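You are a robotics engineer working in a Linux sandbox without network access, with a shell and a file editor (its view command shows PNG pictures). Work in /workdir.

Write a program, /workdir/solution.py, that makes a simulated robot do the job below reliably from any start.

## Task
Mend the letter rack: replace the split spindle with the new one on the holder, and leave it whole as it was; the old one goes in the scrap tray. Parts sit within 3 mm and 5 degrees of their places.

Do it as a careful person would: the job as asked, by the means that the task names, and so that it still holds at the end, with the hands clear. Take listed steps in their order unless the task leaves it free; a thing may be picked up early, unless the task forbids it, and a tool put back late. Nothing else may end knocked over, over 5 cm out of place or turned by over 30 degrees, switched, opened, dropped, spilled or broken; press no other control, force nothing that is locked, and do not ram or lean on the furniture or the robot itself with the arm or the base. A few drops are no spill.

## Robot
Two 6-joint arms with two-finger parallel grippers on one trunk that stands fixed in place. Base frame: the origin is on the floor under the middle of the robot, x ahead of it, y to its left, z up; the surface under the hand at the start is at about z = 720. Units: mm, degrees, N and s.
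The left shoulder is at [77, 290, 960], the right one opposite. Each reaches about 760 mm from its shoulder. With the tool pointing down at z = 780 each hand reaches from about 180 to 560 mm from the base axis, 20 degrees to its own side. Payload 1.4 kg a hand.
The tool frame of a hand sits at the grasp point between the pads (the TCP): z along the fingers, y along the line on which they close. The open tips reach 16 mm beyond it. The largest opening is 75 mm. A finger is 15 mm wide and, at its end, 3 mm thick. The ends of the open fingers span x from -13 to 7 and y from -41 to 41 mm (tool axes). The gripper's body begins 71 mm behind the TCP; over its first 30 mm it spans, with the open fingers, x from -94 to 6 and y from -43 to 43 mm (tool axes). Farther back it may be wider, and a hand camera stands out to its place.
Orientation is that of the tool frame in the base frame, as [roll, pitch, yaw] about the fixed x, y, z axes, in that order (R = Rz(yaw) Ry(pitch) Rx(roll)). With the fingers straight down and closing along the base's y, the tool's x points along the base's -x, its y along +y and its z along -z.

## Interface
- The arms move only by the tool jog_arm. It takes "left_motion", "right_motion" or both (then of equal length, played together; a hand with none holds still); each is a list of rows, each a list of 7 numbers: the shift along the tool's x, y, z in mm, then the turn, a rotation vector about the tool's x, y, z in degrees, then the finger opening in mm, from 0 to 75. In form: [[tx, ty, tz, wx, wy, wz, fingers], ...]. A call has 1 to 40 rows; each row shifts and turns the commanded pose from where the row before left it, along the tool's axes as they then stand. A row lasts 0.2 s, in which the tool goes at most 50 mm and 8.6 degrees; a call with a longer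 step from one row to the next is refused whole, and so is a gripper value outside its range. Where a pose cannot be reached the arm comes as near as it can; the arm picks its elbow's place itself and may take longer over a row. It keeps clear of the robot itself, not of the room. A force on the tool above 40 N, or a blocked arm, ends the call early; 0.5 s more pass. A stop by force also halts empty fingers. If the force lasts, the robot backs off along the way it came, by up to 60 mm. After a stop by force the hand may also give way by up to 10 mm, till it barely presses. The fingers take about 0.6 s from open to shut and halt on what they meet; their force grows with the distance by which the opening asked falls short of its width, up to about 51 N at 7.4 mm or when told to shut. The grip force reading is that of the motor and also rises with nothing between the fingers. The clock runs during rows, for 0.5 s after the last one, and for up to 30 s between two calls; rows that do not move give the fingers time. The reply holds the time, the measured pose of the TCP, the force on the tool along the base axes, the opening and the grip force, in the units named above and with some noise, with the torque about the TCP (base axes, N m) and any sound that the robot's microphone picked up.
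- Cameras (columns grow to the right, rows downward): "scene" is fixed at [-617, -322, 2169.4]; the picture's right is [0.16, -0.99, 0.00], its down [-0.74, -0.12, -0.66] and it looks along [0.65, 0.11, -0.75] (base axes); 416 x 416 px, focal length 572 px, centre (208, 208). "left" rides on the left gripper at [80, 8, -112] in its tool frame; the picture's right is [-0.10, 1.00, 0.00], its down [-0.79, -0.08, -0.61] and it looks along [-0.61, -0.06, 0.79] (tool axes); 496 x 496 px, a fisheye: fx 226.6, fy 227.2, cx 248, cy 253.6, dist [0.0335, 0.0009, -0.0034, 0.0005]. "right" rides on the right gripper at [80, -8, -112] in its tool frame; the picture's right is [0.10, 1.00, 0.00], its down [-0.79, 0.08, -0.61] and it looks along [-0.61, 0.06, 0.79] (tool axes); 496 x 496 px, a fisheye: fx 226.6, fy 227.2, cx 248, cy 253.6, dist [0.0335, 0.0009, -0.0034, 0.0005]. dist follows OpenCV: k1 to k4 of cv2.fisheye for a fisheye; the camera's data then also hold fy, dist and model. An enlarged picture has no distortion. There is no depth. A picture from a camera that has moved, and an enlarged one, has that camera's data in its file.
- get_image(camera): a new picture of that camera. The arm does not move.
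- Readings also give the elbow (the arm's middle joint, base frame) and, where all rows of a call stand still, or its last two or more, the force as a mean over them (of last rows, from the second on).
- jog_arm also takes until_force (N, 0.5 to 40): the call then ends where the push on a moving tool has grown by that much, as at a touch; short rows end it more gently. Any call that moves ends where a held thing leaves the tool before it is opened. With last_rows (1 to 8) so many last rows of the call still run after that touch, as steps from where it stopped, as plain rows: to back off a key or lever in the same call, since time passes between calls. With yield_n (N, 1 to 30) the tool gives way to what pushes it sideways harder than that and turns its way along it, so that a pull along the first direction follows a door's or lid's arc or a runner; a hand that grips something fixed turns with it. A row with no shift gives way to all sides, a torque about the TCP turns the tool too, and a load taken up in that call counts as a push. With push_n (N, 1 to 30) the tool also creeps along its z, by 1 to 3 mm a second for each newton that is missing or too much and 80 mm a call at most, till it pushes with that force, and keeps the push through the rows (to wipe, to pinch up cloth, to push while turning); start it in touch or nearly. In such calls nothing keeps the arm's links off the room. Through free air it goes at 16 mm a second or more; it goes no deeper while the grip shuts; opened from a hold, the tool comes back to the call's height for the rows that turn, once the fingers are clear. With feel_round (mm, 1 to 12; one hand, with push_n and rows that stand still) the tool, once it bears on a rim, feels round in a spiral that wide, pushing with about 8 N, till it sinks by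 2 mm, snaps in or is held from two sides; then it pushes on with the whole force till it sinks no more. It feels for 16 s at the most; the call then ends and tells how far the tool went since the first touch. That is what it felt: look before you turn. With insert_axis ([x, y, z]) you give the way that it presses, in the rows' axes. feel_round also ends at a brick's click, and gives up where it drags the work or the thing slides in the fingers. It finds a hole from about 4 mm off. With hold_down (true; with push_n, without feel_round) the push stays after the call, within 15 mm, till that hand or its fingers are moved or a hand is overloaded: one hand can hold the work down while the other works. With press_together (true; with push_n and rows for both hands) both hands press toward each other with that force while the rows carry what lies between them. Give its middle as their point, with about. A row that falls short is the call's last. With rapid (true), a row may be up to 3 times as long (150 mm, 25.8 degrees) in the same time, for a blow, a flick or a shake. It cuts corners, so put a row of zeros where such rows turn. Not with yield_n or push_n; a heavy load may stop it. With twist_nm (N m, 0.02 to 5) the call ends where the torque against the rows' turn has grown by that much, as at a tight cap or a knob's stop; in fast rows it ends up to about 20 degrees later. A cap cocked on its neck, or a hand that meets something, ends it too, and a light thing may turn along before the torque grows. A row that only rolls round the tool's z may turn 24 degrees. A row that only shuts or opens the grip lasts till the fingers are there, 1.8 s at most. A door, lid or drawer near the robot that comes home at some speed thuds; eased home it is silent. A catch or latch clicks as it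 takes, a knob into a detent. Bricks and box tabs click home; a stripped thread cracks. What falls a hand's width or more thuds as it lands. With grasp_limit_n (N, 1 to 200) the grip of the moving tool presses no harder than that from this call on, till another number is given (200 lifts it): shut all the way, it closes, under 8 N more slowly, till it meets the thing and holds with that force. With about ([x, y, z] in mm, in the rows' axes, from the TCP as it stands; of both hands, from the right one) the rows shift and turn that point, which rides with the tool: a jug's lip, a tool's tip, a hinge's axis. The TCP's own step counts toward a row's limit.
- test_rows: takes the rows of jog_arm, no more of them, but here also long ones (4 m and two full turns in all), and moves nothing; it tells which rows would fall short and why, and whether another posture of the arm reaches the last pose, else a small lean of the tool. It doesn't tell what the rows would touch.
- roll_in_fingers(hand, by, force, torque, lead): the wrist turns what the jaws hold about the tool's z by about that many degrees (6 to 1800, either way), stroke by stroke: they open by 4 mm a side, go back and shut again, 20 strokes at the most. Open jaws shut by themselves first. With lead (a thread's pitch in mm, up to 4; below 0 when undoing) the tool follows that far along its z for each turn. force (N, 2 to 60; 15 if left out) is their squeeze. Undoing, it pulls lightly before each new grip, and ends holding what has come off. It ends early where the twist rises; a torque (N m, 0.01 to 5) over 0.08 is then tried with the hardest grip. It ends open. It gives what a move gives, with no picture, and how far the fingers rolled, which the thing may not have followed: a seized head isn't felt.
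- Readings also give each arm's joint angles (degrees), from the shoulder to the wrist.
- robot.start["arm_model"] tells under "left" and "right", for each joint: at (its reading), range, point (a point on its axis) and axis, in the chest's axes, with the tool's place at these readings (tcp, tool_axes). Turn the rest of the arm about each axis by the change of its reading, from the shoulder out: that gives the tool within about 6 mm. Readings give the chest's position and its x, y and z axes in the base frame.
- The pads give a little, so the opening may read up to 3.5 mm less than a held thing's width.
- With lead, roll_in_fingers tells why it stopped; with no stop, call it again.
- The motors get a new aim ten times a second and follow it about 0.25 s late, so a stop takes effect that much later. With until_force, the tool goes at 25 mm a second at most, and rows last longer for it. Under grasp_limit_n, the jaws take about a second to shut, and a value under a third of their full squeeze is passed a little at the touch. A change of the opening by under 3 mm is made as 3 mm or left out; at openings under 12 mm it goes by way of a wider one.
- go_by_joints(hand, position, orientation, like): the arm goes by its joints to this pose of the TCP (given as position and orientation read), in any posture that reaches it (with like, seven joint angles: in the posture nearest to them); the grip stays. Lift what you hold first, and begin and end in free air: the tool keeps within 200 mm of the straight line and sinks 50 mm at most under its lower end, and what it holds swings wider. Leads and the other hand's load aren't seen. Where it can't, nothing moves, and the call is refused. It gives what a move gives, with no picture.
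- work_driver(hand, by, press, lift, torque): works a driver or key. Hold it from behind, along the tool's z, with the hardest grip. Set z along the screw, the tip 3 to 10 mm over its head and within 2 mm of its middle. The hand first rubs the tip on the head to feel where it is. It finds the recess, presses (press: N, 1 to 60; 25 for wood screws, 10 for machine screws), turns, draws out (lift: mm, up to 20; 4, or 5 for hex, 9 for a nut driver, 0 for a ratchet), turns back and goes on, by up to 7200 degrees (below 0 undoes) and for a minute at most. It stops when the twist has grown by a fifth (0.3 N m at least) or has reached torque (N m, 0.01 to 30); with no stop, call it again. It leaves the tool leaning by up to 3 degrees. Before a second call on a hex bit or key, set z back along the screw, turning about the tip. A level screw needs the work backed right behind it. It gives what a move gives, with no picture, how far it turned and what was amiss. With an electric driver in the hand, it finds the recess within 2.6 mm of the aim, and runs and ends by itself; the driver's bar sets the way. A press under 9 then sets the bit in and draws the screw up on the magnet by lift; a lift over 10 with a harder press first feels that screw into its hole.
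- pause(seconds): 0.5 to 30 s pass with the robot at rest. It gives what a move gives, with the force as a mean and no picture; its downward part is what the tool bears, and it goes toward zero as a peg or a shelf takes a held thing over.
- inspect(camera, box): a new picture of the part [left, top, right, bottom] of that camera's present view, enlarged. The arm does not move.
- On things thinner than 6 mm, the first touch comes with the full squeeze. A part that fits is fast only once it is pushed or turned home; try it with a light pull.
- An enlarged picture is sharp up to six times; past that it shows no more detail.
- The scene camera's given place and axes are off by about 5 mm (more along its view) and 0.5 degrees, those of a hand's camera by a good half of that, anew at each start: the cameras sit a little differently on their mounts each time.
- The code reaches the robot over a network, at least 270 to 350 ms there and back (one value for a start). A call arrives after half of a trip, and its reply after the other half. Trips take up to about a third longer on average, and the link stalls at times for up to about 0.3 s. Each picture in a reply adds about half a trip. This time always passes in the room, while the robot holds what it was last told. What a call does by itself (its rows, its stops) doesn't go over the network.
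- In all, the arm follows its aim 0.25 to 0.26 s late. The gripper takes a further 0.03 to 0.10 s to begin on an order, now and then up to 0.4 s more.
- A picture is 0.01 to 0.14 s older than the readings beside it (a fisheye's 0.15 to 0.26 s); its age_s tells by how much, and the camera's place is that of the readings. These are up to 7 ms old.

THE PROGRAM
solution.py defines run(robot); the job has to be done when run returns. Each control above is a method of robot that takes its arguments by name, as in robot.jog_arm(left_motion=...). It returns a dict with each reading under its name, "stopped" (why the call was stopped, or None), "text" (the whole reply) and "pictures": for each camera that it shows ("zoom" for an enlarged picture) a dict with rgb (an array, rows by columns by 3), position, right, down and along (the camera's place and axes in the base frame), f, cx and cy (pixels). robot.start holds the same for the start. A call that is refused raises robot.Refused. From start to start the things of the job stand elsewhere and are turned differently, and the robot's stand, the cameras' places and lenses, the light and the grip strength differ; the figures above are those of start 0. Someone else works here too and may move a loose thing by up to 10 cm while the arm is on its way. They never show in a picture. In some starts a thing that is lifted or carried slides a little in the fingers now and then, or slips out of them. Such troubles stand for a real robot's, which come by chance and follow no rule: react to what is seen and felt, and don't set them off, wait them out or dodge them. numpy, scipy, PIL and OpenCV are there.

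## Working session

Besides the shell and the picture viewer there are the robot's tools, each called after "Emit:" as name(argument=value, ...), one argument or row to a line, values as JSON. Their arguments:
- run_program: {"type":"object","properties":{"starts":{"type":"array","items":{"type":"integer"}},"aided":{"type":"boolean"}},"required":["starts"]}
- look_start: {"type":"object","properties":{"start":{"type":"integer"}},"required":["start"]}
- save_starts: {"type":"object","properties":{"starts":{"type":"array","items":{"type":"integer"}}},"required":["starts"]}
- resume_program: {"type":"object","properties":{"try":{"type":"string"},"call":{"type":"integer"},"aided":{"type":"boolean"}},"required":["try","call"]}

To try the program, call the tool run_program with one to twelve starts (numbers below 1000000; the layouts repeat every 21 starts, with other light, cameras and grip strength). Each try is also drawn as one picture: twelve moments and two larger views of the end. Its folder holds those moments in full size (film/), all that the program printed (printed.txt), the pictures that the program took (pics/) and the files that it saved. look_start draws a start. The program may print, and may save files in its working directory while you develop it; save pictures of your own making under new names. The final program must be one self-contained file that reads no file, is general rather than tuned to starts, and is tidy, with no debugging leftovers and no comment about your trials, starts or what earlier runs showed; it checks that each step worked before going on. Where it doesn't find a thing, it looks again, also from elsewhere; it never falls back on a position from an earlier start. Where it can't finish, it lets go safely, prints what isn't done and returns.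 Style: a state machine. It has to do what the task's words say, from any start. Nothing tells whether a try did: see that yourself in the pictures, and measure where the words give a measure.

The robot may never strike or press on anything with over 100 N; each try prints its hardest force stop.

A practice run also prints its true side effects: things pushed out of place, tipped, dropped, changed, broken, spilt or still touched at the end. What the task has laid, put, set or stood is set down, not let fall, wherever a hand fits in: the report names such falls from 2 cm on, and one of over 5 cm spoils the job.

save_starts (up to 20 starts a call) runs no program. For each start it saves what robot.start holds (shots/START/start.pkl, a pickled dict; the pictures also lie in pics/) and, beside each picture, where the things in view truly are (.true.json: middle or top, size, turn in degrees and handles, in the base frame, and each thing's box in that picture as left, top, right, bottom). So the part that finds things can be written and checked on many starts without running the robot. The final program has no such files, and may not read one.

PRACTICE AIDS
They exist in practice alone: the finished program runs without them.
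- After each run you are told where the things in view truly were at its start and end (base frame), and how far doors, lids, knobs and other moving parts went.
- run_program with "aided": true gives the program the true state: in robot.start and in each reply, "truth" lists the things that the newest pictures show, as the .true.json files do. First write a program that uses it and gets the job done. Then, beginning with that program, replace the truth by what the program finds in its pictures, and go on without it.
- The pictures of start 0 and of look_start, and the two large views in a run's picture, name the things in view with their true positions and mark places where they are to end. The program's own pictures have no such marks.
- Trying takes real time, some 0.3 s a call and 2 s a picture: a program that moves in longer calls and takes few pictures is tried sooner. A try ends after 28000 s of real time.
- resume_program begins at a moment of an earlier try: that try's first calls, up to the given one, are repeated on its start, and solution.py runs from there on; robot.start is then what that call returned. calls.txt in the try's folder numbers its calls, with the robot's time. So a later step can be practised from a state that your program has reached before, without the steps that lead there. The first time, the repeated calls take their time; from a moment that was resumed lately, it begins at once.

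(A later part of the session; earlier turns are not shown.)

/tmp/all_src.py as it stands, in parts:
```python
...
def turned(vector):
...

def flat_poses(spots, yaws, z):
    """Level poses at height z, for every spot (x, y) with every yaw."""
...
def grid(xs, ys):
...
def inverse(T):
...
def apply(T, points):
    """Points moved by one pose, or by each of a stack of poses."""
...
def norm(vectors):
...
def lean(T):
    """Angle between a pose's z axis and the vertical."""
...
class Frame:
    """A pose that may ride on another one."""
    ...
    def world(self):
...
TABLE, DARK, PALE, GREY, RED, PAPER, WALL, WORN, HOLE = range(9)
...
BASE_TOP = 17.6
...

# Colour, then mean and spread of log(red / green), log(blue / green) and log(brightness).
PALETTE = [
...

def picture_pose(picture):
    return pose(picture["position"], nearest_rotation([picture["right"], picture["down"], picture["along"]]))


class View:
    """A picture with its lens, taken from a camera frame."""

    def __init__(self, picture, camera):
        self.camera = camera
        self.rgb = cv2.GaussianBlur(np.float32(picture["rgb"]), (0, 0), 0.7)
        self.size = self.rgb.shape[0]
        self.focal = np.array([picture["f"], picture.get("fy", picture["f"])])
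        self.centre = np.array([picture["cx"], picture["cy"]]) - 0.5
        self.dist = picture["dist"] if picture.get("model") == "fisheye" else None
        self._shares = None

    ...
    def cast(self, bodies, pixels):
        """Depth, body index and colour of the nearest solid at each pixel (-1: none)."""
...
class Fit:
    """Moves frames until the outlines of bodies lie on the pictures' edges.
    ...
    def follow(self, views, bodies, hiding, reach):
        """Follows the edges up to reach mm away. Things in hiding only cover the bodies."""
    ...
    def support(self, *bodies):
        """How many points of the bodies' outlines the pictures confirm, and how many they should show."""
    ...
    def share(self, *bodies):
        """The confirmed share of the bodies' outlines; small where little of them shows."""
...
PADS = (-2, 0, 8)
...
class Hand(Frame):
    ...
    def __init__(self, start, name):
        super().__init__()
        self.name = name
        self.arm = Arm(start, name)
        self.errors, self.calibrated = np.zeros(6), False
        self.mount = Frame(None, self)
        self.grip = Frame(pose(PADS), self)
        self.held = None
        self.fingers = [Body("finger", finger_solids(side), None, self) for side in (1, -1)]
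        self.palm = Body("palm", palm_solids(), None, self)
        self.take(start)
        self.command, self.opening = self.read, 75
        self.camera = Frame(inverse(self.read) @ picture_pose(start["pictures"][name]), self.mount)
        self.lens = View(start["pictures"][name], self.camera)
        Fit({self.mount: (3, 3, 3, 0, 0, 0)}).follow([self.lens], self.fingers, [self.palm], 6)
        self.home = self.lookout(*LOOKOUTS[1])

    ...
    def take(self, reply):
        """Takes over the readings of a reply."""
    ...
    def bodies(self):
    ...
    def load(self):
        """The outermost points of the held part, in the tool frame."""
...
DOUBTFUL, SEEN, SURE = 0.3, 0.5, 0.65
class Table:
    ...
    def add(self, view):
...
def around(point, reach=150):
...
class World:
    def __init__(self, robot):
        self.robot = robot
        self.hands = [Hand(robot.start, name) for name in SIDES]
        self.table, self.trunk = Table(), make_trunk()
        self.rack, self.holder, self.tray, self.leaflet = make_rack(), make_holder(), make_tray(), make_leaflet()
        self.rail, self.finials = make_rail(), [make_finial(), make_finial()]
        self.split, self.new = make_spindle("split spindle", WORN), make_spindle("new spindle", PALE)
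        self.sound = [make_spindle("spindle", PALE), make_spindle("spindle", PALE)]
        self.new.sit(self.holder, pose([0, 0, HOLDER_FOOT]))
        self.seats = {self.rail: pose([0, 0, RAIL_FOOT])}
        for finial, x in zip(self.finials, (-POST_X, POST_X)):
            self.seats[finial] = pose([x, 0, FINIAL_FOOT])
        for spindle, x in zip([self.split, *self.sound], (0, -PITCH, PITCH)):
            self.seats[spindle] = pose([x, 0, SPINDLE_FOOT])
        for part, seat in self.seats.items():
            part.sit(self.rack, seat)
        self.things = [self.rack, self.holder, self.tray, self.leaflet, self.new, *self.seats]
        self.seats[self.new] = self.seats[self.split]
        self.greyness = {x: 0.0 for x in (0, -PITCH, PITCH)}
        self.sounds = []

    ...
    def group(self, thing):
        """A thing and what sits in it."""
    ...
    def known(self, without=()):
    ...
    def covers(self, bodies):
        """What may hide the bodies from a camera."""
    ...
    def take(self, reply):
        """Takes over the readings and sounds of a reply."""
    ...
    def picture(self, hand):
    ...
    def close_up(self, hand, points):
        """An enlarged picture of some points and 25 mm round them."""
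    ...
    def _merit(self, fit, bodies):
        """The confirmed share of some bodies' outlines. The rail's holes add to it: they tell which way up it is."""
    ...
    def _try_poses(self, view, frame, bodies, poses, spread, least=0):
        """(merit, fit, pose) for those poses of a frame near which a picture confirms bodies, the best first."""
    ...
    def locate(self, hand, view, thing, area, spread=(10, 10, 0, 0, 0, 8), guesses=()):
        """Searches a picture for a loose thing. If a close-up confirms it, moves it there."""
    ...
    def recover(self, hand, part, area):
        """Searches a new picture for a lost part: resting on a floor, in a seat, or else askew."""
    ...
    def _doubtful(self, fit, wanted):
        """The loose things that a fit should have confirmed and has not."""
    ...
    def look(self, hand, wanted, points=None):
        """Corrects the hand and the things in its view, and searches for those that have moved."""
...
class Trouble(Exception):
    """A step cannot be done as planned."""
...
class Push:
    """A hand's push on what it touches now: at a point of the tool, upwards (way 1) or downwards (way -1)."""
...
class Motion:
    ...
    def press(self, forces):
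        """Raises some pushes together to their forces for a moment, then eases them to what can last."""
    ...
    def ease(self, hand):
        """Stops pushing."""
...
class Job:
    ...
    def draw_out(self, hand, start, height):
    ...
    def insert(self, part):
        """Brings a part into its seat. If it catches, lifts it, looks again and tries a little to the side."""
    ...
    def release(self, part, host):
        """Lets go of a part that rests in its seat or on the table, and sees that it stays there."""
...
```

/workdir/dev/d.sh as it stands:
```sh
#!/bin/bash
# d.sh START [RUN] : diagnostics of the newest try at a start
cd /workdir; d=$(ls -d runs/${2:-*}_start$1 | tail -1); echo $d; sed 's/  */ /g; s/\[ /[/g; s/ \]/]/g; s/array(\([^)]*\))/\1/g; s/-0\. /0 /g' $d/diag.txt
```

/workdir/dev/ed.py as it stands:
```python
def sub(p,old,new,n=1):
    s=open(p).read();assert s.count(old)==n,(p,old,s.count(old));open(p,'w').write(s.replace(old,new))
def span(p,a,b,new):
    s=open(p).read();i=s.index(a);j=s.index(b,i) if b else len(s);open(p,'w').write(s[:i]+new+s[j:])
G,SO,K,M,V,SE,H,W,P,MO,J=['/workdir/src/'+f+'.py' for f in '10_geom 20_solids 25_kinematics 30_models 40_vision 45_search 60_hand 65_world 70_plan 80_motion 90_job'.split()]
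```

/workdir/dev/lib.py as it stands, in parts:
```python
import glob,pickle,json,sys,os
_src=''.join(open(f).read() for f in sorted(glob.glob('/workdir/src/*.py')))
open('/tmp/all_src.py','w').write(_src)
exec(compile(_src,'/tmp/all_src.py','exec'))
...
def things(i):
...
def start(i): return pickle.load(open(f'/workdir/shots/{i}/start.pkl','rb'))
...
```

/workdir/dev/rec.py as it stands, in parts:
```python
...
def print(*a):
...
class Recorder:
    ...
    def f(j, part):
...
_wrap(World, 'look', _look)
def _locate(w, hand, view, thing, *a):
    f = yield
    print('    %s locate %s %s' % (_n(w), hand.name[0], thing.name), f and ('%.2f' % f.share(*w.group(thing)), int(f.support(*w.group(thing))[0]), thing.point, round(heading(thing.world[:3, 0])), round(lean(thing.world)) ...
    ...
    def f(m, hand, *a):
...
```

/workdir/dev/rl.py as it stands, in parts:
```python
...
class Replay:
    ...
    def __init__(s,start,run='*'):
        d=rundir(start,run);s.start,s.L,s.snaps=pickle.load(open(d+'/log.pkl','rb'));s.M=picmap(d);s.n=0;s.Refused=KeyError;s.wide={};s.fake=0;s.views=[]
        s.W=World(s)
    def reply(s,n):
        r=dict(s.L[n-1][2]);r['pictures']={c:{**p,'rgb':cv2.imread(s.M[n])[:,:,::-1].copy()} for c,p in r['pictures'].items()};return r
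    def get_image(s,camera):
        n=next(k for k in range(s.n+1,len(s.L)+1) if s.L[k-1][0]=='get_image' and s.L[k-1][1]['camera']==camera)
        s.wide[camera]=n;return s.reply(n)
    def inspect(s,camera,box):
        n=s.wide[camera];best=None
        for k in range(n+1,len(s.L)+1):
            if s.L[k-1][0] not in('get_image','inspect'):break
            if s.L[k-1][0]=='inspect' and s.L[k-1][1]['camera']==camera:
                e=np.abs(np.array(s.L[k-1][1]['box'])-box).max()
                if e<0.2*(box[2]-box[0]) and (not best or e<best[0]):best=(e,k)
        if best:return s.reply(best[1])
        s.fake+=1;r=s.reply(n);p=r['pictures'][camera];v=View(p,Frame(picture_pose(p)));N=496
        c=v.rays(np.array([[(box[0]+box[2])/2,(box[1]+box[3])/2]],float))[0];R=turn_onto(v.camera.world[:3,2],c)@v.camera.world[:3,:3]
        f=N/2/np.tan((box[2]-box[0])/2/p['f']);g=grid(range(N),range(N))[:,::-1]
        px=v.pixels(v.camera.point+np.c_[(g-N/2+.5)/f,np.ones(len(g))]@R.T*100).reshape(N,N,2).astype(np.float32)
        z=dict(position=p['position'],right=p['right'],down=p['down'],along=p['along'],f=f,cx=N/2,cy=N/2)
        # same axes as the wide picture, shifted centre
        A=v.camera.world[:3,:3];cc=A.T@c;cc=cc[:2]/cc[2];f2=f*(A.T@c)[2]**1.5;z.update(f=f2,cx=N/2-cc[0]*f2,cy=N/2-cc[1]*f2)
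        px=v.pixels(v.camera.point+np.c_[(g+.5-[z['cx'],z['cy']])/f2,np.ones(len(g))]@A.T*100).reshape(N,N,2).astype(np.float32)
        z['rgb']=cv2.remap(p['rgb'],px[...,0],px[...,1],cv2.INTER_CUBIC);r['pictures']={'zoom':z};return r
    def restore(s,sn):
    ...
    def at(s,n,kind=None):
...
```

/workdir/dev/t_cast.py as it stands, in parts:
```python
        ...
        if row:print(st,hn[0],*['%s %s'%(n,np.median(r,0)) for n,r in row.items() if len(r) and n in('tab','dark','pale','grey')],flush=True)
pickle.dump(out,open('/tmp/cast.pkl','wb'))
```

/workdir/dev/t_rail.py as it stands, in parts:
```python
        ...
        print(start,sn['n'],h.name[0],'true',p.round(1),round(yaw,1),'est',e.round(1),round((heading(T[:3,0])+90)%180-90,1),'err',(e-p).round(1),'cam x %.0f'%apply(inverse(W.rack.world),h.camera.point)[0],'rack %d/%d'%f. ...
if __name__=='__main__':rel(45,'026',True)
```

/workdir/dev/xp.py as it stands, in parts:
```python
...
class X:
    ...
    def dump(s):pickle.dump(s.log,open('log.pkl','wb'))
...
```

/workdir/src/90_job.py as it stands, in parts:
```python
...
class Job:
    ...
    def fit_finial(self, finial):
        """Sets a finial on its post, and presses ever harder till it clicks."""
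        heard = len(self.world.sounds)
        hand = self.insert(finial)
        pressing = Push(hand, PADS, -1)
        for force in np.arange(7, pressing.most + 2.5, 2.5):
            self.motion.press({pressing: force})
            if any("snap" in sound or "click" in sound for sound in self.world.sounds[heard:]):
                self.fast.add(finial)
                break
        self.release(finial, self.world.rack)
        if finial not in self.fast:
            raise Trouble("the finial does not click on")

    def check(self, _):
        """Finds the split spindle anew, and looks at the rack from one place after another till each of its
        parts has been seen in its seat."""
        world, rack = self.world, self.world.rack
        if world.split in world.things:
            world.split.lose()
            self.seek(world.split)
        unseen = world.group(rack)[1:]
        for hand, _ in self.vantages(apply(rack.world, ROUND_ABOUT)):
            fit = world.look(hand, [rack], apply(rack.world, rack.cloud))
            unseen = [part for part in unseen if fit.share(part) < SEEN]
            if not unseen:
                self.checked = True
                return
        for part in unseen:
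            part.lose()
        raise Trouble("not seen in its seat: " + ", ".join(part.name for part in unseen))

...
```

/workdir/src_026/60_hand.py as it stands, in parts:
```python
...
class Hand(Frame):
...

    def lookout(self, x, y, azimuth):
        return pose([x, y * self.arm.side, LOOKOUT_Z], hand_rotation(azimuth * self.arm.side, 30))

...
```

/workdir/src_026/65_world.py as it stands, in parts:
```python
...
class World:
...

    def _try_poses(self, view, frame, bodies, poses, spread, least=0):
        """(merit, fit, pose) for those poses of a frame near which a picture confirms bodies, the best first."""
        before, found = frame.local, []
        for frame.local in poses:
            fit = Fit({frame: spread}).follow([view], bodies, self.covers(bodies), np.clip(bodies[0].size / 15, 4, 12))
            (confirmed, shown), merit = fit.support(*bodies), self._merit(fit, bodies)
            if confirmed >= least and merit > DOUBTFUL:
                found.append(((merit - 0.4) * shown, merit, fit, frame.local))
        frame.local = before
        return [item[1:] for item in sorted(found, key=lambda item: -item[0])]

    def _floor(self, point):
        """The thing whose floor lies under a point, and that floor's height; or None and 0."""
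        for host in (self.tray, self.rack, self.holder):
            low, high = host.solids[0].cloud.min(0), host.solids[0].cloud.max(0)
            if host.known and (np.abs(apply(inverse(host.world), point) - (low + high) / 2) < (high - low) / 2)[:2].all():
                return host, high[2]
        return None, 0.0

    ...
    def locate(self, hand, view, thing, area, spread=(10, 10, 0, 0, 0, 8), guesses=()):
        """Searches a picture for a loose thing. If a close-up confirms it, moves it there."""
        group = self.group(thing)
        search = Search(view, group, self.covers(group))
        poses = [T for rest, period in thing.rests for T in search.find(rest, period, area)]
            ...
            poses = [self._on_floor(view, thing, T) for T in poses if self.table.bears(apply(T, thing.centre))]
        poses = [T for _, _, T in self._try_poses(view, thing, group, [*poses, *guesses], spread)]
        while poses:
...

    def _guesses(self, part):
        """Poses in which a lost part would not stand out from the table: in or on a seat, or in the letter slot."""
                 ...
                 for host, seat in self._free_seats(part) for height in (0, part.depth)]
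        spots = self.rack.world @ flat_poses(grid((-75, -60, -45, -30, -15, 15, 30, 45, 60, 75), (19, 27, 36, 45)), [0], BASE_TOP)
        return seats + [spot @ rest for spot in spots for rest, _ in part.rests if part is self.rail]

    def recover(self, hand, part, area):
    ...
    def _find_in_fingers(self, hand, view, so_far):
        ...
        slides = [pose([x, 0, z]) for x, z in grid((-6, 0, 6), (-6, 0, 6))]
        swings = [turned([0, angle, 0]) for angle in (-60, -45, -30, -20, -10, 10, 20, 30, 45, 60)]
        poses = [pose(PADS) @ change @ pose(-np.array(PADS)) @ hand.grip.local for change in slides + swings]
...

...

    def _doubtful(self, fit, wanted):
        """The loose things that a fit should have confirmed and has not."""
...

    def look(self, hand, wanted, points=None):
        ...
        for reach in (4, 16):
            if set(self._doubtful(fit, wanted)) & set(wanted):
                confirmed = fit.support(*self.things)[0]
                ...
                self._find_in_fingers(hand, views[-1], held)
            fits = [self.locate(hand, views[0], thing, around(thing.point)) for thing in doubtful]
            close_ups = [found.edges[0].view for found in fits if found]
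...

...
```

View /workdir/view/a.png

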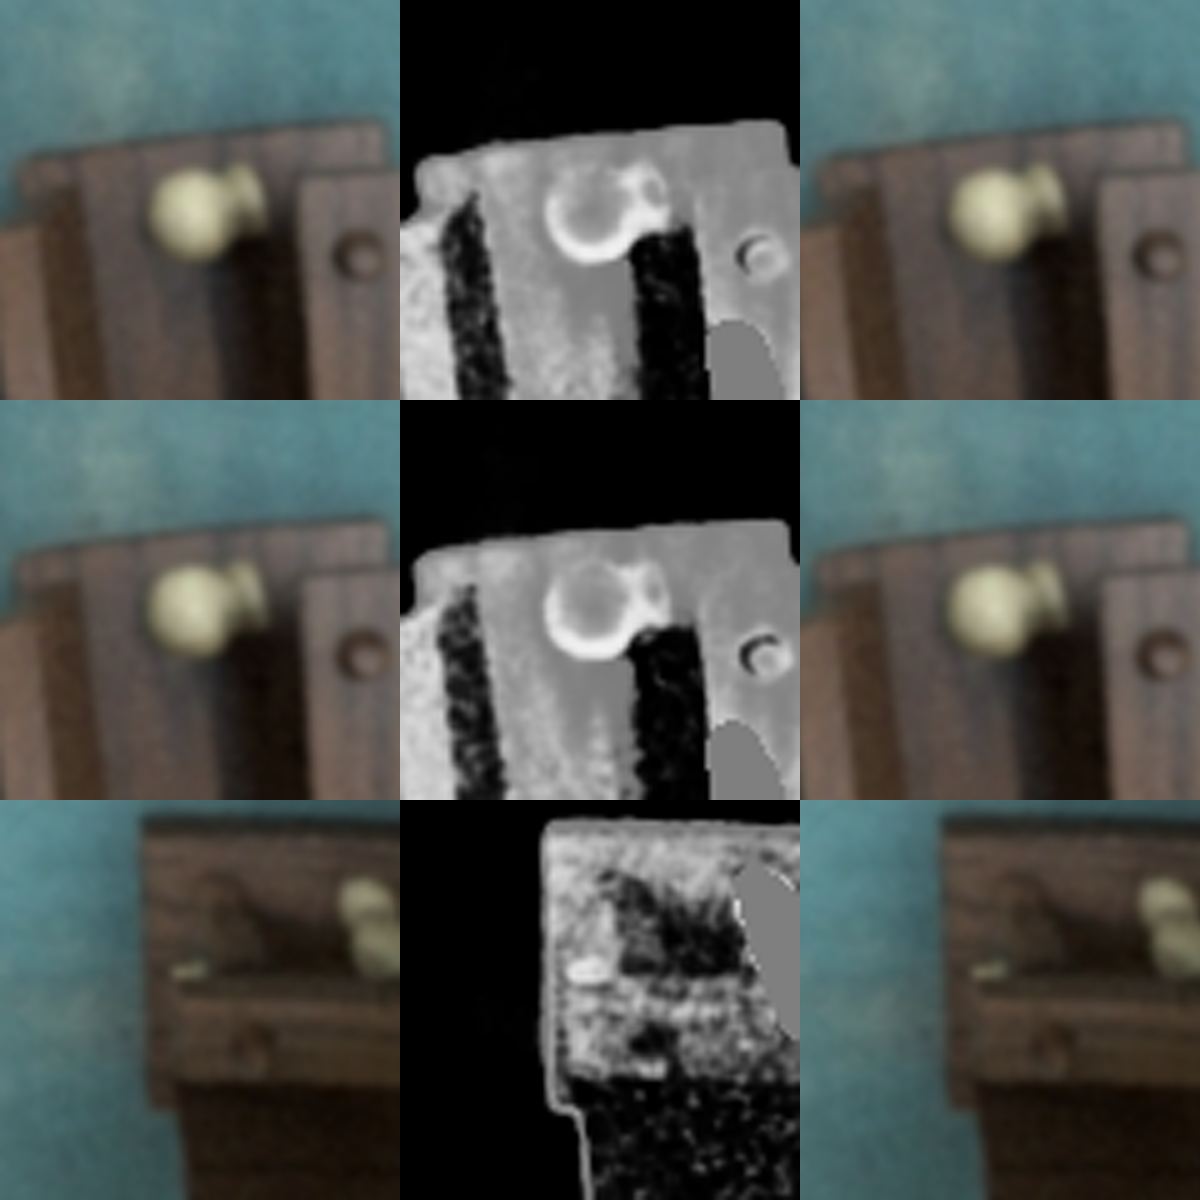

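```bash
cd /workdir/dev; cat > t_cast2.py <<'E'
from lib import *
out=pickle.load(open('/tmp/cast.pkl','rb'));D={}
for st,hn,row in out:
    if not row:continue
    off=np.median(row['tab'],0)-[-0.30,-0.03,4.5]
    for n,r in row.items():
        if len(r):D.setdefault(n,[]).append((r-off*[1,1,0])[np.random.randint(len(r),size=min(len(r),600))])
D={n:np.concatenate(r) for n,r in D.items()}
if __name__=='__main__':
  for n,r in D.items():print(n,len(r),np.percentile(r,[5,25,50,75,95],axis=0).T.round(2).tolist())
  lim=[(-.6,1.0),(-.9,.4),(2,5.7)];ims=[]
  for i,j in ((0,1),(0,2),(1,2)):
    im=np.full((500,500,3),255,np.uint8);P=lambda v,k:((v-lim[k][0])/(lim[k][1]-lim[k][0])*500).astype(int)
    for k,a in ((i,0),(j,1)):
        for t in np.arange(np.ceil(lim[k][0]*5)/5,lim[k][1],.2 if k<2 else .5):
            p=int(P(np.array(t),k));cv2.putText(im,'%.1f'%t,(p-10,495) if a==0 else (0,500-p),0,.35,(0,0,0))
    for (n,r),c in zip(D.items(),[(160,160,0),(20,50,130),(0,200,230),(120,120,120),(0,0,255),(255,0,0)]):
        r=r[np.random.randint(len(r),size=4000 if n!='worn' else 1000)];x,y=P(r[:,i],i).clip(0,499),(500-P(r[:,j],j)).clip(0,499);im[y,x]=c;im[y,(x+1).clip(0,499)]=c
    ims.append(im)
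  cv2.imwrite('/workdir/view/a.png',np.hstack(ims))
E
python3 t_cast2.py
```

```text
tab 28800 [[-0.36, -0.32, -0.3, -0.28, -0.21], [-0.11, -0.04, -0.03, -0.02, -0.01], [3.84, 4.27, 4.47, 4.64, 4.85]]
dark 28800 [[0.12, 0.24, 0.3, 0.37, 0.47], [-0.57, -0.39, -0.3, -0.22, -0.1], [2.85, 3.41, 3.76, 4.09, 4.47]]
pale 22619 [[0.03, 0.08, 0.11, 0.13, 0.18], [-0.46, -0.37, -0.32, -0.26, -0.2], [3.62, 4.32, 4.72, 4.98, 5.22]]
grey 28800 [[-0.2, -0.03, -0.0, 0.03, 0.12], [-0.4, -0.14, -0.05, -0.01, 0.03], [2.62, 3.32, 3.76, 4.14, 4.8]]
red 24618 [[0.56, 0.76, 0.85, 0.95, 1.17], [-0.45, -0.28, -0.23, -0.18, -0.09], [3.24, 3.84, 4.09, 4.3, 4.57]]
worn 3240 [[-0.02, 0.01, 0.03, 0.05, 0.16], [-0.29, -0.12, -0.08, -0.06, -0.04], [3.14, 4.07, 4.49, 4.81, 5.1]]
```

View /workdir/view/a.png

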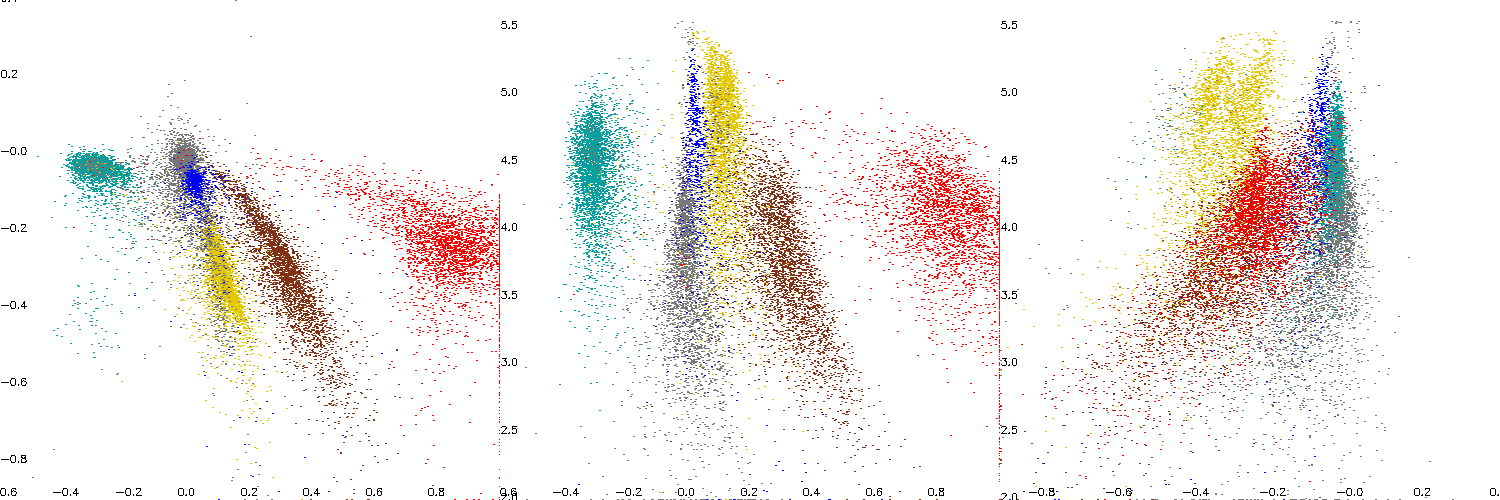

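```bash
cd /workdir; cp -r src src_028; cd dev; grep -n "View(" ../src/*.py; sed -n 1,30p ../src/20_solids.py; cat t_conf.py | head -40; cat mk.sh
```

```text
../src/60_hand.py:34:        self.lens = View(start["pictures"][name], self.camera)
../src/65_world.py:105:        return View(self.take(self.robot.get_image(camera=hand.name))["pictures"][hand.name], hand.camera)
../src/65_world.py:115:        return View(self.take(reply)["pictures"]["zoom"], hand.camera)
# ----------------------------------------------------------------------------
# Solids, for seeing and for keeping clear
# ----------------------------------------------------------------------------

TABLE, DARK, PALE, GREY, RED, PAPER, WALL, WORN, HOLE = range(9)


class Block:
    """The convex hull of some corners."""

    def __init__(self, corners, colour):
        corners = np.asarray(corners, float)
        hull = ConvexHull(corners)
        self.colour = colour
        self.planes = np.unique(hull.equations.round(6), axis=0)
        edges = []
        for i, neighbours in enumerate(hull.neighbors):
            for j in neighbours[neighbours > i]:
                if hull.equations[i, :3] @ hull.equations[j, :3] < 0.9999:
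                    ends = corners[np.intersect1d(hull.simplices[i], hull.simplices[j])]
                    edges.append((ends, hull.equations[[i, j]]))
        self.edges = np.array([ends for ends, _ in edges])
        self.sides = np.array([sides for _, sides in edges])
        self.cloud = np.unique(np.concatenate(
            [np.linspace(a, b, 2 + int(norm(b - a) / 60)) for a, b in self.edges]).round(3), axis=0)

    @classmethod
    def box(cls, xs, ys, zs, colour):
        return cls(list(itertools.product(xs, ys, zs)), colour)

"share of the wanted seated part in each look"
from rl import *
res=[]
for d in sorted(glob.glob('/workdir/runs/%s_start*'%sys.argv[1])):
    run,start=d.split('/')[-1].split('_start');R=Replay(int(start),run)
    for sn in R.snaps:
        if sn['kind']!='look':continue
        try:h,wanted,pts=R.restore(sn)
        except Exception as e:continue
        parts=[t for t in wanted if isinstance(t,Part) and isinstance(t.parent,Thing)]
        if not parts:continue
        f=R.W.look(h,wanted,pts)
        for t in parts:res.append((round(f.share(t),2),*map(int,f.support(t)),t.name,start,sn['n'],pts is not None))
res.sort()
for r in res[:30]:print(*r)
print(len(res))
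#!/bin/bash
# mk.sh            -> final file;  mk.sh rec [extra] -> with recorder
cd /workdir; cat src/*.py > solution.py
for f in "$@"; do cat dev/$f.py >> solution.py; done
python3 -m py_compile solution.py && wc -l solution.py
```

```bash
cd /workdir/dev; cat t_rail_all.py; python3 - <<'E'
import pickle,glob
st,L,sn=pickle.load(open('/workdir/runs/028_start67/log.pkl','rb'))
for t in L[4][2]['truth']:print({k:v for k,v in t.items() if k!='box'})
E
sed -n 95,135p ../src/10_geom.py
```

```text
from t_rail import *
for d in sorted(glob.glob('/workdir/runs/%s_start*'%sys.argv[1])):
    run,start=d.split('/')[-1].split('_start')
    if 1:
        try:rel(int(start),run)
        except Exception as e:print(start,'x',repr(e)[:50])
{'name': 'letter rack', 'centre': [447.0, -95.0, 772.0], 'size': [185.0, 88.0, 104.0], 'yaw': -48.0, 'tilt': 0, 'foot_top_z': [720.0, 824.0]}
{'name': 'spindle', 'centre': [402.0, -87.0, 768.0], 'size': [14.0, 14.0, 84.0], 'yaw': -48.0, 'tilt': 0, 'foot_top_z': [726.0, 810.0]}
{'name': 'spindle', 'centre': [660.0, 28.0, 772.0], 'size': [14.0, 14.0, 84.0], 'yaw': -18.0, 'tilt': 0, 'foot_top_z': [730.0, 814.0]}
{'name': 'spindle', 'centre': [451.0, -142.0, 768.0], 'size': [14.0, 14.0, 84.0], 'yaw': -48.0, 'tilt': 0, 'foot_top_z': [726.0, 810.0]}
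{'name': 'top rail', 'centre': [426.0, -114.0, 804.0], 'size': [178.0, 20.0, 12.0], 'yaw': -48.0, 'tilt': 0, 'foot_top_z': [798.0, 810.0]}
{'name': 'ball finial', 'centre': [377.0, -59.0, 823.0], 'size': [21.0, 21.0, 26.0], 'yaw': -48.0, 'tilt': 0, 'foot_top_z': [811.0, 836.0]}
{'name': 'ball finial', 'centre': [476.0, -169.0, 823.0], 'size': [21.0, 21.0, 26.0], 'yaw': -48.0, 'tilt': 0, 'foot_top_z': [811.0, 836.0]}
{'name': 'split spindle', 'centre': [426.0, -114.0, 768.0], 'size': [14.0, 14.0, 84.0], 'yaw': -48.0, 'tilt': 0, 'foot_top_z': [726.0, 810.0]}
{'name': 'tray', 'top': [348.0, 181.0, 724.0], 'size': [144.0, 114.0], 'yaw': -161.0}
{'name': 'scrap tray', 'centre': [348.0, 181.0, 731.0], 'size': [150.0, 120.0, 22.0], 'yaw': -161.0, 'tilt': 0, 'foot_top_z': [720.0, 742.0]}


def lean(T):
    """Angle between a pose's z axis and the vertical."""
    return float(np.degrees(np.arccos(np.clip(T[2, 2], -1, 1))))


def turn_onto(a, b):
    """The smallest rotation that takes direction a to direction b."""
    axis = np.cross(a, b)
    return rot(unit(axis) * np.degrees(np.arctan2(norm(axis), a @ b)))


class Frame:
    """A pose that may ride on another one."""

    def __init__(self, local=None, parent=None):
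        self.local = np.eye(4) if local is None else local
        self.parent = parent

    @property
    def world(self):
        return self.local if self.parent is None else self.parent.world @ self.local

    @property
    def point(self):
        return self.world[:3, 3]

    def state(self):
        return self.local

    def adjust(self, state, change):
        """Sets the frame to an earlier state, changed along and about its parent's axes."""
        self.local = pose(state[:3, 3] + change[:3], rot(change[3:]) @ state[:3, :3])

    def ride_on(self, parent):
        world = self.world
        self.parent = parent
        self.local = world if parent is None else inverse(parent.world) @ world
```

```bash
cd /workdir/dev; sed -i "s#sorted(glob.glob('/workdir/src/\*.py'))#sorted(glob.glob('/workdir/'+os.environ.get('SRC','src')+'/*.py'))#; s#/tmp/all_src.py'#/tmp/all_'+os.environ.get('SRC','src')+'.py'#g" lib.py; head -5 lib.py
python3 - <<'E'
from ed import *
span(V,"# Colour, then mean","def picture_pose",'''# Colour, then mean and spread of its tones. Most colours are the warmer the deeper they lie in the shade.
PALETTE = [
    (TABLE, (-0.30, -0.03, 4.5), (0.09, 0.09, 0.45)),
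    (TABLE, (-0.28, -0.05, 3.7), (0.10, 0.15, 0.35)),
    (DARK, (0.21, -0.16, 4.1), (0.08, 0.09, 0.45)),
    (DARK, (0.32, -0.31, 3.7), (0.09, 0.10, 0.50)),
    (DARK, (0.43, -0.50, 3.1), (0.11, 0.13, 0.50)),
    (PALE, (0.10, -0.30, 4.9), (0.06, 0.10, 0.40)),
    (PALE, (0.13, -0.40, 4.1), (0.07, 0.12, 0.50)),
    (GREY, (0.0, -0.03, 3.8), (0.06, 0.08, 0.55)),
    (GREY, (0.03, -0.20, 3.1), (0.08, 0.12, 0.45)),
    (RED, (0.87, -0.22, 4.1), (0.20, 0.15, 0.45)),
    (PAPER, (0.03, -0.05, 5.2), (0.05, 0.07, 0.30)),
    (WALL, (0.12, -0.70, 4.7), (0.07, 0.15, 0.45)),
]


def tones(rgb):
    """log(red / green), log(blue / green) and log(brightness) of each pixel."""
    logs = np.log(rgb + 2.0)
    return np.stack([logs[..., 0] - logs[..., 1], logs[..., 2] - logs[..., 1], logs.mean(-1)], -1)


def colour_shares(rgb):
    """How likely each pixel is to show each colour. Worn wood looks like several of them, a hole like any."""
    values, shares = tones(rgb), np.zeros(rgb.shape[:-1] + (HOLE + 1,), np.float32)
    for colour, mean, spread in PALETTE:
        off = (((values - np.float32(mean)) / np.float32(spread)) ** 2).sum(-1)
        shares[..., colour] += (1 + off / 8) ** -5.5 / np.prod(spread)
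    shares /= shares.sum(-1, keepdims=True)
    shares[..., WORN] = shares[..., GREY] + shares[..., PAPER] + shares[..., PALE] / 2
    shares[..., HOLE] = 1
    return shares


class Camera(Frame):
    """A camera's frame, with the gains that take out its colour cast."""

    def __init__(self, local, parent):
        super().__init__(local, parent)
        self.gains, self.casts = np.ones(3, np.float32), []

    def balance(self, picture):
        """Sets the gains by the table top, as this picture and the earlier ones show it."""
        rgb = np.float32(picture["rgb"][::8, ::8])
        table = rgb[colour_shares(rgb * self.gains)[..., TABLE] > 0.7]
        if len(table) > 100:
            self.casts.append(np.median(tones(table), 0) - PALETTE[0][1])
            red, blue, _ = np.median(self.casts, 0)
            self.gains = np.exp(-np.float32([red, 0, blue]))


''')
sub(V,'''self.rgb = cv2.GaussianBlur(np.float32(picture["rgb"]), (0, 0), 0.7)''','''self.rgb = cv2.GaussianBlur(np.float32(picture["rgb"]) * camera.gains, (0, 0), 0.7)''')
sub(V,'"""A picture with its lens, taken from a camera frame."""','"""A picture with its lens and its camera."""')
sub(H,'''        self.camera = Frame(inverse(self.read) @ picture_pose(start["pictures"][name]), self.mount)
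        self.lens = View(start["pictures"][name], self.camera)
''','''        picture = start["pictures"][name]
        self.camera = Camera(inverse(self.read) @ picture_pose(picture), self.mount)
        self.camera.balance(picture)
        self.lens = View(picture, self.camera)
''')
sub(W,'''        return View(self.take(self.robot.get_image(camera=hand.name))["pictures"][hand.name], hand.camera)
''','''        picture = self.take(self.robot.get_image(camera=hand.name))["pictures"][hand.name]
        hand.camera.balance(picture)
        return View(picture, hand.camera)
''')
sub('rl.py',"v=View(p,Frame(picture_pose(p)));N=496","fr=Frame(picture_pose(p));fr.gains=1;v=View(p,fr);N=496")
sub('rl.py',"        s.W=World(s)\n","""        s.W=World(s)
        for h in s.W.hands:
            if hasattr(h.camera,'balance'):
                for n in [k for k in range(1,len(s.L)+1) if s.L[k-1][0]=='get_image' and s.L[k-1][1]['camera']==h.name][:4]:h.camera.balance(s.reply(n)['pictures'][h.name])
""")
E
cat > t_bench.py <<'E'
"t_bench.py OUT [step] : replays looks of runs 027/028; shares and errors against the truth"
from rl import *
import time
NAME={'finial':'ball finial','rail':'top rail','new spindle':'spindle','spindle':'spindle','split spindle':'split spindle'}
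res={};step=int(sys.argv[2]) if sys.argv[2:] else 3
for run,starts in (('027',range(46,58)),('028',range(58,70))):
  for st in starts:
    R=Replay(st,run);W=R.W
    for sn in [x for x in R.snaps if x['kind']=='look' and x['n']<520][st%step::step]:
        try:h,wanted,pts=R.restore(sn)
        except Exception as e:continue
        t0=time.process_time();f=W.look(h,wanted,pts);tr=R.L[R.wide[h.name]-1][2]['truth']
        def err(t):
            c=[np.array(x['centre']) for x in tr if x['name']==NAME[t.name]]
            return min((t.middle-x for x in c),key=norm) if c else np.full(3,np.nan)
        rk=[x for x in tr if x['name']=='letter rack']
        re_=apply(W.rack.world,[0,28.25,52])-rk[0]['centre'] if rk else np.full(3,np.nan)
        res[st,sn['n']]=dict(zoom=pts is not None,sup={(t.name,i):tuple(map(int,f.support(t))) for i,t in enumerate(W.things)},
            wanted=[(t.name,W.things.index(t)) for t in wanted+[h.held]*bool(h.held)],
            hand=h.point-(wanted[0].point if wanted else 0),held=h.held and h.held.name,rel=h.held and W.rack in wanted and err(h.held)-re_,cpu=time.process_time()-t0)
pickle.dump(res,open('/tmp/bench_%s.pkl'%sys.argv[1],'wb'))
E
cat > t_bcmp.py <<'E'
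import pickle,sys,numpy as np
np.set_printoptions(precision=2,suppress=True,linewidth=170)
R=[pickle.load(open('/tmp/bench_%s.pkl'%n,'rb')) for n in sys.argv[1:]];K=[k for k in R[0] if all(k in r for r in R)];print(len(K),[round(sum(r[k]['cpu'] for k in K)) for r in R])
for z in (0,1):
  for name in ('rack','rail','finial','new spindle','split spindle','tray','holder'):
    row=[]
    for r in R:
        s=[r[k]['sup'][w][0]/(r[k]['sup'][w][1]+4) for k in K if r[k]['zoom']==z for w in set(r[k]['wanted']) if w[0]==name]
        row.append(np.percentile(s,[0,10,50]) if s else None)
    print('zoom' if z else 'wide',name,len(s),*row)
for name in ('rail','finial','new spindle'):
    for r in R:
        e=np.array([r[k]['rel'] for k in K if r[k]['held']==name and r[k]['zoom'] and r[k]['rel'] is not False]);e=e[np.isfinite(e).all(1)]
        print(name,len(e),'xy',np.percentile(np.hypot(*e[:,:2].T),[50,90,100]),'z',np.percentile(e[:,2],[0,50,100]))
d=sorted(((np.linalg.norm(R[0][k]['hand']-R[-1][k]['hand']),k,R[0][k]['zoom'],R[0][k]['wanted']) for k in K),reverse=True)
print('median shift',np.median([x[0] for x in d]))
for x in d[:8]:print('%.1f'%x[0],*x[1:])
E
(SRC=src_028 timeout 560 python3 t_bench.py old 4 > /tmp/b1.txt 2>&1 &) ; time timeout 560 python3 t_bench.py new 4; sleep 5; cat /tmp/b1.txt; python3 t_bcmp.py old new
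```

```text
import glob,pickle,json,sys,os
_src=''.join(open(f).read() for f in sorted(glob.glob('/workdir/'+os.environ.get('SRC','src')+'/*.py')))
open('/tmp/all_'+os.environ.get('SRC','src')+'.py','w').write(_src)
exec(compile(_src,'/tmp/all_'+os.environ.get('SRC','src')+'.py','exec'))
np.set_printoptions(precision=2,suppress=True,linewidth=170)
330 [425, 430]
wide rack 40 [0.61 0.69 0.89] [0.68 0.74 0.9 ]
wide rail 25 [0.61 0.66 0.88] [0.62 0.73 0.9 ]
wide finial 52 [0.39 0.54 0.72] [0.47 0.58 0.72]
wide new spindle 12 [0.66 0.68 0.76] [0.67 0.68 0.78]
wide split spindle 13 [0.56 0.63 0.74] [0.66 0.68 0.77]
wide tray 14 [0.51 0.6  0.8 ] [0.55 0.6  0.7 ]
wide holder 0 None None
zoom rack 52 [0.48 0.68 0.87] [0.4  0.67 0.9 ]
zoom rail 48 [0.63 0.75 0.92] [0.72 0.81 0.94]
zoom finial 92 [0.43 0.8  0.89] [0.39 0.84 0.9 ]
zoom new spindle 24 [0.58 0.81 0.9 ] [0.55 0.74 0.9 ]
zoom split spindle 17 [0.74 0.78 0.88] [0.78 0.81 0.87]
zoom tray 13 [0.78 0.8  0.83] [0.68 0.73 0.81]
zoom holder 6 [0.85 0.85 0.9 ] [0.85 0.86 0.9 ]
rail 12 xy [0.55 1.28 1.8 ] z [-0.79  0.19  0.87]
rail 12 xy [0.6  1.18 1.79] z [-0.99  0.19  0.83]
finial 15 xy [0.89 1.98 2.32] z [-0.97  0.16  1.39]
finial 15 xy [0.8  2.11 2.61] z [-1.15  0.14  1.28]
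new spindle 5 xy [0.82 0.93 0.95] z [-0.24  0.11  0.57]
new spindle 5 xy [0.47 0.9  0.97] z [-0.19  0.12  0.5 ]
median shift 0.06631573033179503
3.9 (65, 342) False [('rail', 5), ('rack', 0), ('rail', 5)]
2.5 (56, 55) True [('finial', 6)]
1.9 (50, 65) True [('finial', 6)]
1.4 (46, 35) False [('finial', 6)]
1.4 (68, 455) False [('finial', 6)]
1.3 (68, 58) True [('finial', 6)]
1.2 (52, 150) False [('rail', 5)]
1.1 (65, 64) False [('finial', 6)]
real	7m24.674s
user	7m17.952s
sys	0m0.639s
```

```bash
cd /workdir/dev; python3 - <<'E'
from ed import *
sub(V,"    (RED, (0.87, -0.22, 4.1), (0.20, 0.15, 0.45)),\n","    (RED, (0.90, -0.22, 4.1), (0.20, 0.15, 0.45)),\n    (RED, (0.58, -0.10, 4.3), (0.15, 0.08, 0.40)),\n")
span(W,"    def _try_poses","    def _floor",'''    def _try_poses(self, view, frame, bodies, poses, spread, least=0):
        """(merit, fit, pose) for some poses of a frame, each fitted to a picture of bodies, the best first.
        Those with less than so many confirmed points are left out."""
        before, found = frame.local, []
        for frame.local in poses:
            fit = Fit({frame: spread}).follow([view], bodies, self.covers(bodies), np.clip(bodies[0].size / 15, 4, 12))
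            (confirmed, shown), merit = fit.support(*bodies), self._merit(fit, bodies)
            if confirmed >= least:
                found.append(((merit > DOUBTFUL, (merit - 0.4) * shown), merit, fit, frame.local))
        frame.local = before
        return [item[1:] for item in sorted(found, key=lambda item: item[0], reverse=True)]

''')
sub(W,'''            if host.known and (np.abs(apply(inverse(host.world), point) - (low + high) / 2) < (high - low) / 2)[:2].all():
''','''            local = apply(inverse(host.world), point)
            if host.known and ((low < local) & (local < high))[:2].all():
''')
span(W,"        poses = [T for _, _, T in self._try_poses(view, thing","    def _guesses",'''        tried = self._try_poses(view, thing, group, [*guesses, *poses], spread)
        while tried and tried[0][0] > DOUBTFUL:
            poses = np.array([T for _, _, T in tried])
            near = norm(apply(poses, [thing.centre]) - apply(poses[0], thing.centre))[:, 0] < thing.size
            close = self.close_up(hand, apply(poses[0], thing.cloud))
            for merit, fit, T in self._try_poses(close, thing, group, poses[near][:10], spread, 20)[:1]:
                if merit > SEEN:
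                    thing.local = T
                    return fit
            tried = list(itertools.compress(tried, ~near))
        return None

''')
sub(W,'''        spots = self.rack.world @ flat_poses(grid((-75, -60, -45, -30, -15, 15, 30, 45, 60, 75), (19, 27, 36, 45)), [0], BASE_TOP)
        return seats + [spot @ rest for spot in spots for rest, _ in part.rests if part is self.rail]
''','''        slot = flat_poses(grid([x for x in range(-75, 76, 15) if x], (19, 27, 36, 45)), [0], BASE_TOP)
        return seats + [self.rack.world @ spot @ rest for spot in slot for rest, _ in part.rests if part is self.rail]
''')
sub(W,"swings = [turned([0, angle, 0]) for angle in (-60, -45, -30, -20, -10, 10, 20, 30, 45, 60)]","swings = [turned([0, way * angle, 0]) for angle in (10, 20, 30, 45, 60, 75, 90, 120, 150) for way in (1, -1)]")
span(W,"    def _doubtful","    def look",'''    def _doubtful(self, fit, wanted, close):
        """The loose things that a fit should have confirmed and has not. A part seen close must fit well."""
        loose = [thing for thing in self.known([self.leaflet]) if thing.parent is None]
        limits = {thing: (25, DOUBTFUL / 2) for thing in loose}
        limits.update({thing: (5, SURE if close and isinstance(thing, Part) else SEEN)
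                       for thing in loose if thing in wanted})
        return [thing for thing, (shown, share) in limits.items()
                if fit.support(*self.group(thing))[1] > shown and fit.share(*self.group(thing)) < share]

''')
sub(W,"self._doubtful(fit, wanted)","self._doubtful(fit, wanted, views[1:])",2)
sub(W,"fits = [self.locate(hand, views[0], thing, around(thing.point)) for thing in doubtful]","fits = [self.locate(hand, views[0], thing, around(thing.point), guesses=[thing.local])\n                    for thing in doubtful]")
span(J,"        heard = len(self.world.sounds)\n        hand = self.insert(finial)","    def check",'''        heard = len(self.world.sounds)
        hand = self.insert(finial)
        pressing, resting = Push(hand, PADS, -1), finial.world
        for force in np.arange(7, pressing.most + 2.5, 2.5):
            self.motion.press({pressing: force})
            if any("snap" in sound or "click" in sound for sound in self.world.sounds[heard:]):
                self.fast.add(finial)
                self.release(finial, self.world.rack)
                return
        self.motion.ease(hand)
        self.draw_out(hand, resting, finial.depth + 6)
        raise Trouble("the finial does not click on")

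''')
sub('rec.py',"def _locate(w, hand, view, thing, *a):","def _locate(w, hand, view, thing, *a, **k):")
E
cat > t_67b.py <<'E'
from rl import *
R=Replay(67,'028');W=R.W
for n in (527,532,534,545,550):
    h,wanted,pts=R.at(n,'look');fin=h.held or wanted[0];f=W.look(h,wanted,pts);print(n,shares(W,f),fin.middle,round(lean(fin.world)))
for sn in [x for x in R.snaps if x['kind']=='recover' and x['n']>590][:12]:
    h,fin,area=R.restore(sn);r=W.recover(h,fin,area);print(sn['n'],r and (fin.middle,round(lean(fin.world))))
E
time python3 t_67b.py
```

```text
527 rac 141/150 hol 37/39 new 15/19 rai 18/28 fin 109/118 spi 18/22 spi 20/23 [ 500.44 -277.77  732.8 ] 0
532 rac 99/101 hol 41/43 new 12/18 rai 8/18 fin 15/21 spi 17/19 spi 12/18 [ 499.52 -276.08  730.11] 82
534 rac 88/97 hol 17/17 fin 282/409 spi 16/36 [ 499.18 -277.67  730.11] 82
545 rac 88/89 hol 10/16 fin 86/102 spi 17/29 [ 500.47 -278.14  738.61] 7
550 rac 288/382 hol 19/26 tra 49/62 new 47/63 rai 58/63 fin 23/27 fin 84/125 spl 1/9 spi 70/82 spi 39/55 [ 475.78 -163.    851.09] 77
594 (array([ 497.1 , -148.35,  747.71]), 82)
599 (array([ 495.79, -149.16,  747.71]), 82)
602 False
607 False
612 False
617 (array([ 496.54, -148.09,  747.71]), 82)
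622 (array([ 496.44, -149.11,  747.71]), 82)
626 False
631 False
638 False
647 False
653 (array([ 495.63, -147.59,  747.71]), 82)
real	0m35.868s
user	0m41.778s
sys	0m0.447s
```

```bash
cd /workdir; bash dev/s.sh 028 68; bash dev/d.sh 68 028 | cut -c1-190 | grep -n -A28 "slipped" | head -60; bash dev/d.sh 68 028 | cut -c1-190 | grep -B14 -m1 "no hand can"
```

```text
028_start68 pullf [-0.3] <pop> 13N park [-7.5] pullf [-1.0] <pop> 11N park <stopped in row 9 (left hand): the held thing left the tool; > 
   !!#135 the finial slipped out
   seek liftr park [0.5] scrap [-2.3] fits [-1.6] fitr [0.1] fitf 
   !!#451 the finial has moved
   fitf [9.0] [8.4] [1.4] <snap> 17N fitf 
   !!#538 the finial has moved
   fitf 
   !!#538 no hand can take the finial
   fitf 
   !!#538 no hand can take the finial
   fitf 
   !!#538 no hand can take the finial
   fitf 
   !!#538 no hand can take the finial
   fitf 
   !!#538 no hand can take the finial
   fitf 
   !!#538 no hand can take the finial
   fitf 
   !!#538 no hand can take the finial
   calls 556 cpu 116 clock 884.0
66: trouble: the finial slipped out
67-SEEK finial
68- #140 travel r t30 az0 q6 -5 room22 [300. -320. 1060.] off [0.8 1.6 0.4]
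69- #142 travel l t0 az0 q6 -54 room15 [418. 83. 908.] off [0.3 1.7 -0.1]
70- #143 look l d[2. 0.1 1.4] e[-1.1 0.5 -0.4 2.9 -0.2 -1.6] rac0.8 tra0.8 rai0.8 spl0.8 spi0.6 spi0.8
71- #145 locate l finial ('0.93', 97, [515.1, -24.1, 728.7], 164, 82)
72- #145 recover finial ([503. , -20.9, 730.1], 'in rack', [-58. , -33.5, 10.1], 'lean 82', '', None) 1s
73- #146 travel l t30 az0 q6 -5 room22 [300. 320. 1060.] off [0.2 -0.5 -0.6]
74- #147 travel r t30 az30 q6 3 room15 [494. -16. 964.] off [-0.8 -2.7 2.7]
75- #148 look r d[-0.9 2.5 1.6] e[0.5 -0.1 0.2 1.1 0.1 0.3] rac0.8 tra0.9 rai0.9 spl0.4 spi0.7
76- #151 locate r finial None
77- #153 locate r finial None
78- #153 recover finial False 1s
79- #154 travel r t30 az0 q6 -5 room22 [300. -320. 1060.] off [0.9 -0.9 -0.]
80- #155 travel l t15 az-30 q6 -4 room16 [478. 98. 933.] off [0.7 2.1 3.2]
81- #156 look l d[-1.3 1.5 0.5] e[-1.1 0.3 -0.3 3.2 0.1 -1.6] rac0.8 hol0.7 tra0.8 new0.5 rai0.9 spl0.6 spi0.7 spi0.6
82- #158 locate l finial ('0.90', 86, [515.8, -23.2, 729.5], 165, 82)
83- #158 recover finial ([504. , -20.6, 730.1], 'in rack', [-58. , -33.9, 10.1], 'lean 82', '', None) 1s
84- #159 travel l t30 az0 q6 -5 room22 [300. 320. 1060.] off [0.5 -0.2 -0.4]
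85- #160 travel r t30 az60 q6 -26 room13 [494. -21. 964.] off [1.6 -2.5 1.2]
86- #161 look r d[0.4 -1.3 -0.5] e[0.4 0 0.3 1.2 0.1 0.2] rac0.9 tra0.9 rai0.9 spl0.6 spi0.7 spi0.6
87- #162 locate r finial None
88- #162 locate r finial None
89- #162 recover finial False 1s
90- #163 travel r t0 az0 q6 -74 room13 [395. -16. 909.] off [-1.1 -0.9 -1.]
91- #164 look r d[1. -0.9 -0.1] e[0.3 -0.1 0.3 1.1 0.2 0.3] rac0.7 tra0.9 rai0.9 fin0.7
92- #166 locate r finial ('0.92', 55, [515.2, -22.6, 727.7], 168, 82)
93- #166 recover finial ([502.7, -20.1, 730.1], 'in rack', [-57.2, -34.5, 10.1], 'lean 82', '', None) 1s
94- #167 travel r t30 az30 q6 3 room15 [494. -16. 964.] off [-2.6 2.5 -3.8]
 #525 push r 12 moved [-1.7 1.5 -2.5] F [0. 0.1 11.8]
 #526 push r 14 moved [-1.9 0.6 -2.7] F [0. 0.1 11.4]
 #527 ['heard: snap']
 #527 push r 17 moved [-1.6 0.8 -3.3] F [1.4 2.7 10.5]
 #532 look rz d[0.6 -0.6 0.7] e[0.4 0.3 -0.4 1.4 0.5 0.4] rac0.3 hol0.8 tra0.8 rai0.8 fin0.7 fin0.6 spl0.4
FIT_FINIAL finial
 transfer finial ('l t26 az-88 q6 84 room17', 'grasp', [-8.3, 2.2, 17.2], 60)
 #534 travel r t30 az0 q6 -5 room22 [300. -320. 1060.] off [-0.2 0.1 -0.9]
 #535 travel l t26 az-88 q6 84 room13 [499. -18. 873.] off [1.9 3.5 3.]
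 #538 locate l finial ('0.93', 121, [515.2, -23.5, 728.4], 167, 82)
 #538 look l d[1.1 3. -0.8] e[-1.5 0.5 -0.3 3.3 0.1 -2.] rac0.8 hol0.9 tra0.6 rai0.4 fin0.9 fin0.9(24)
 trouble: the finial has moved
FIT_FINIAL finial
 transfer finial None
 trouble: no hand can take the finial
```

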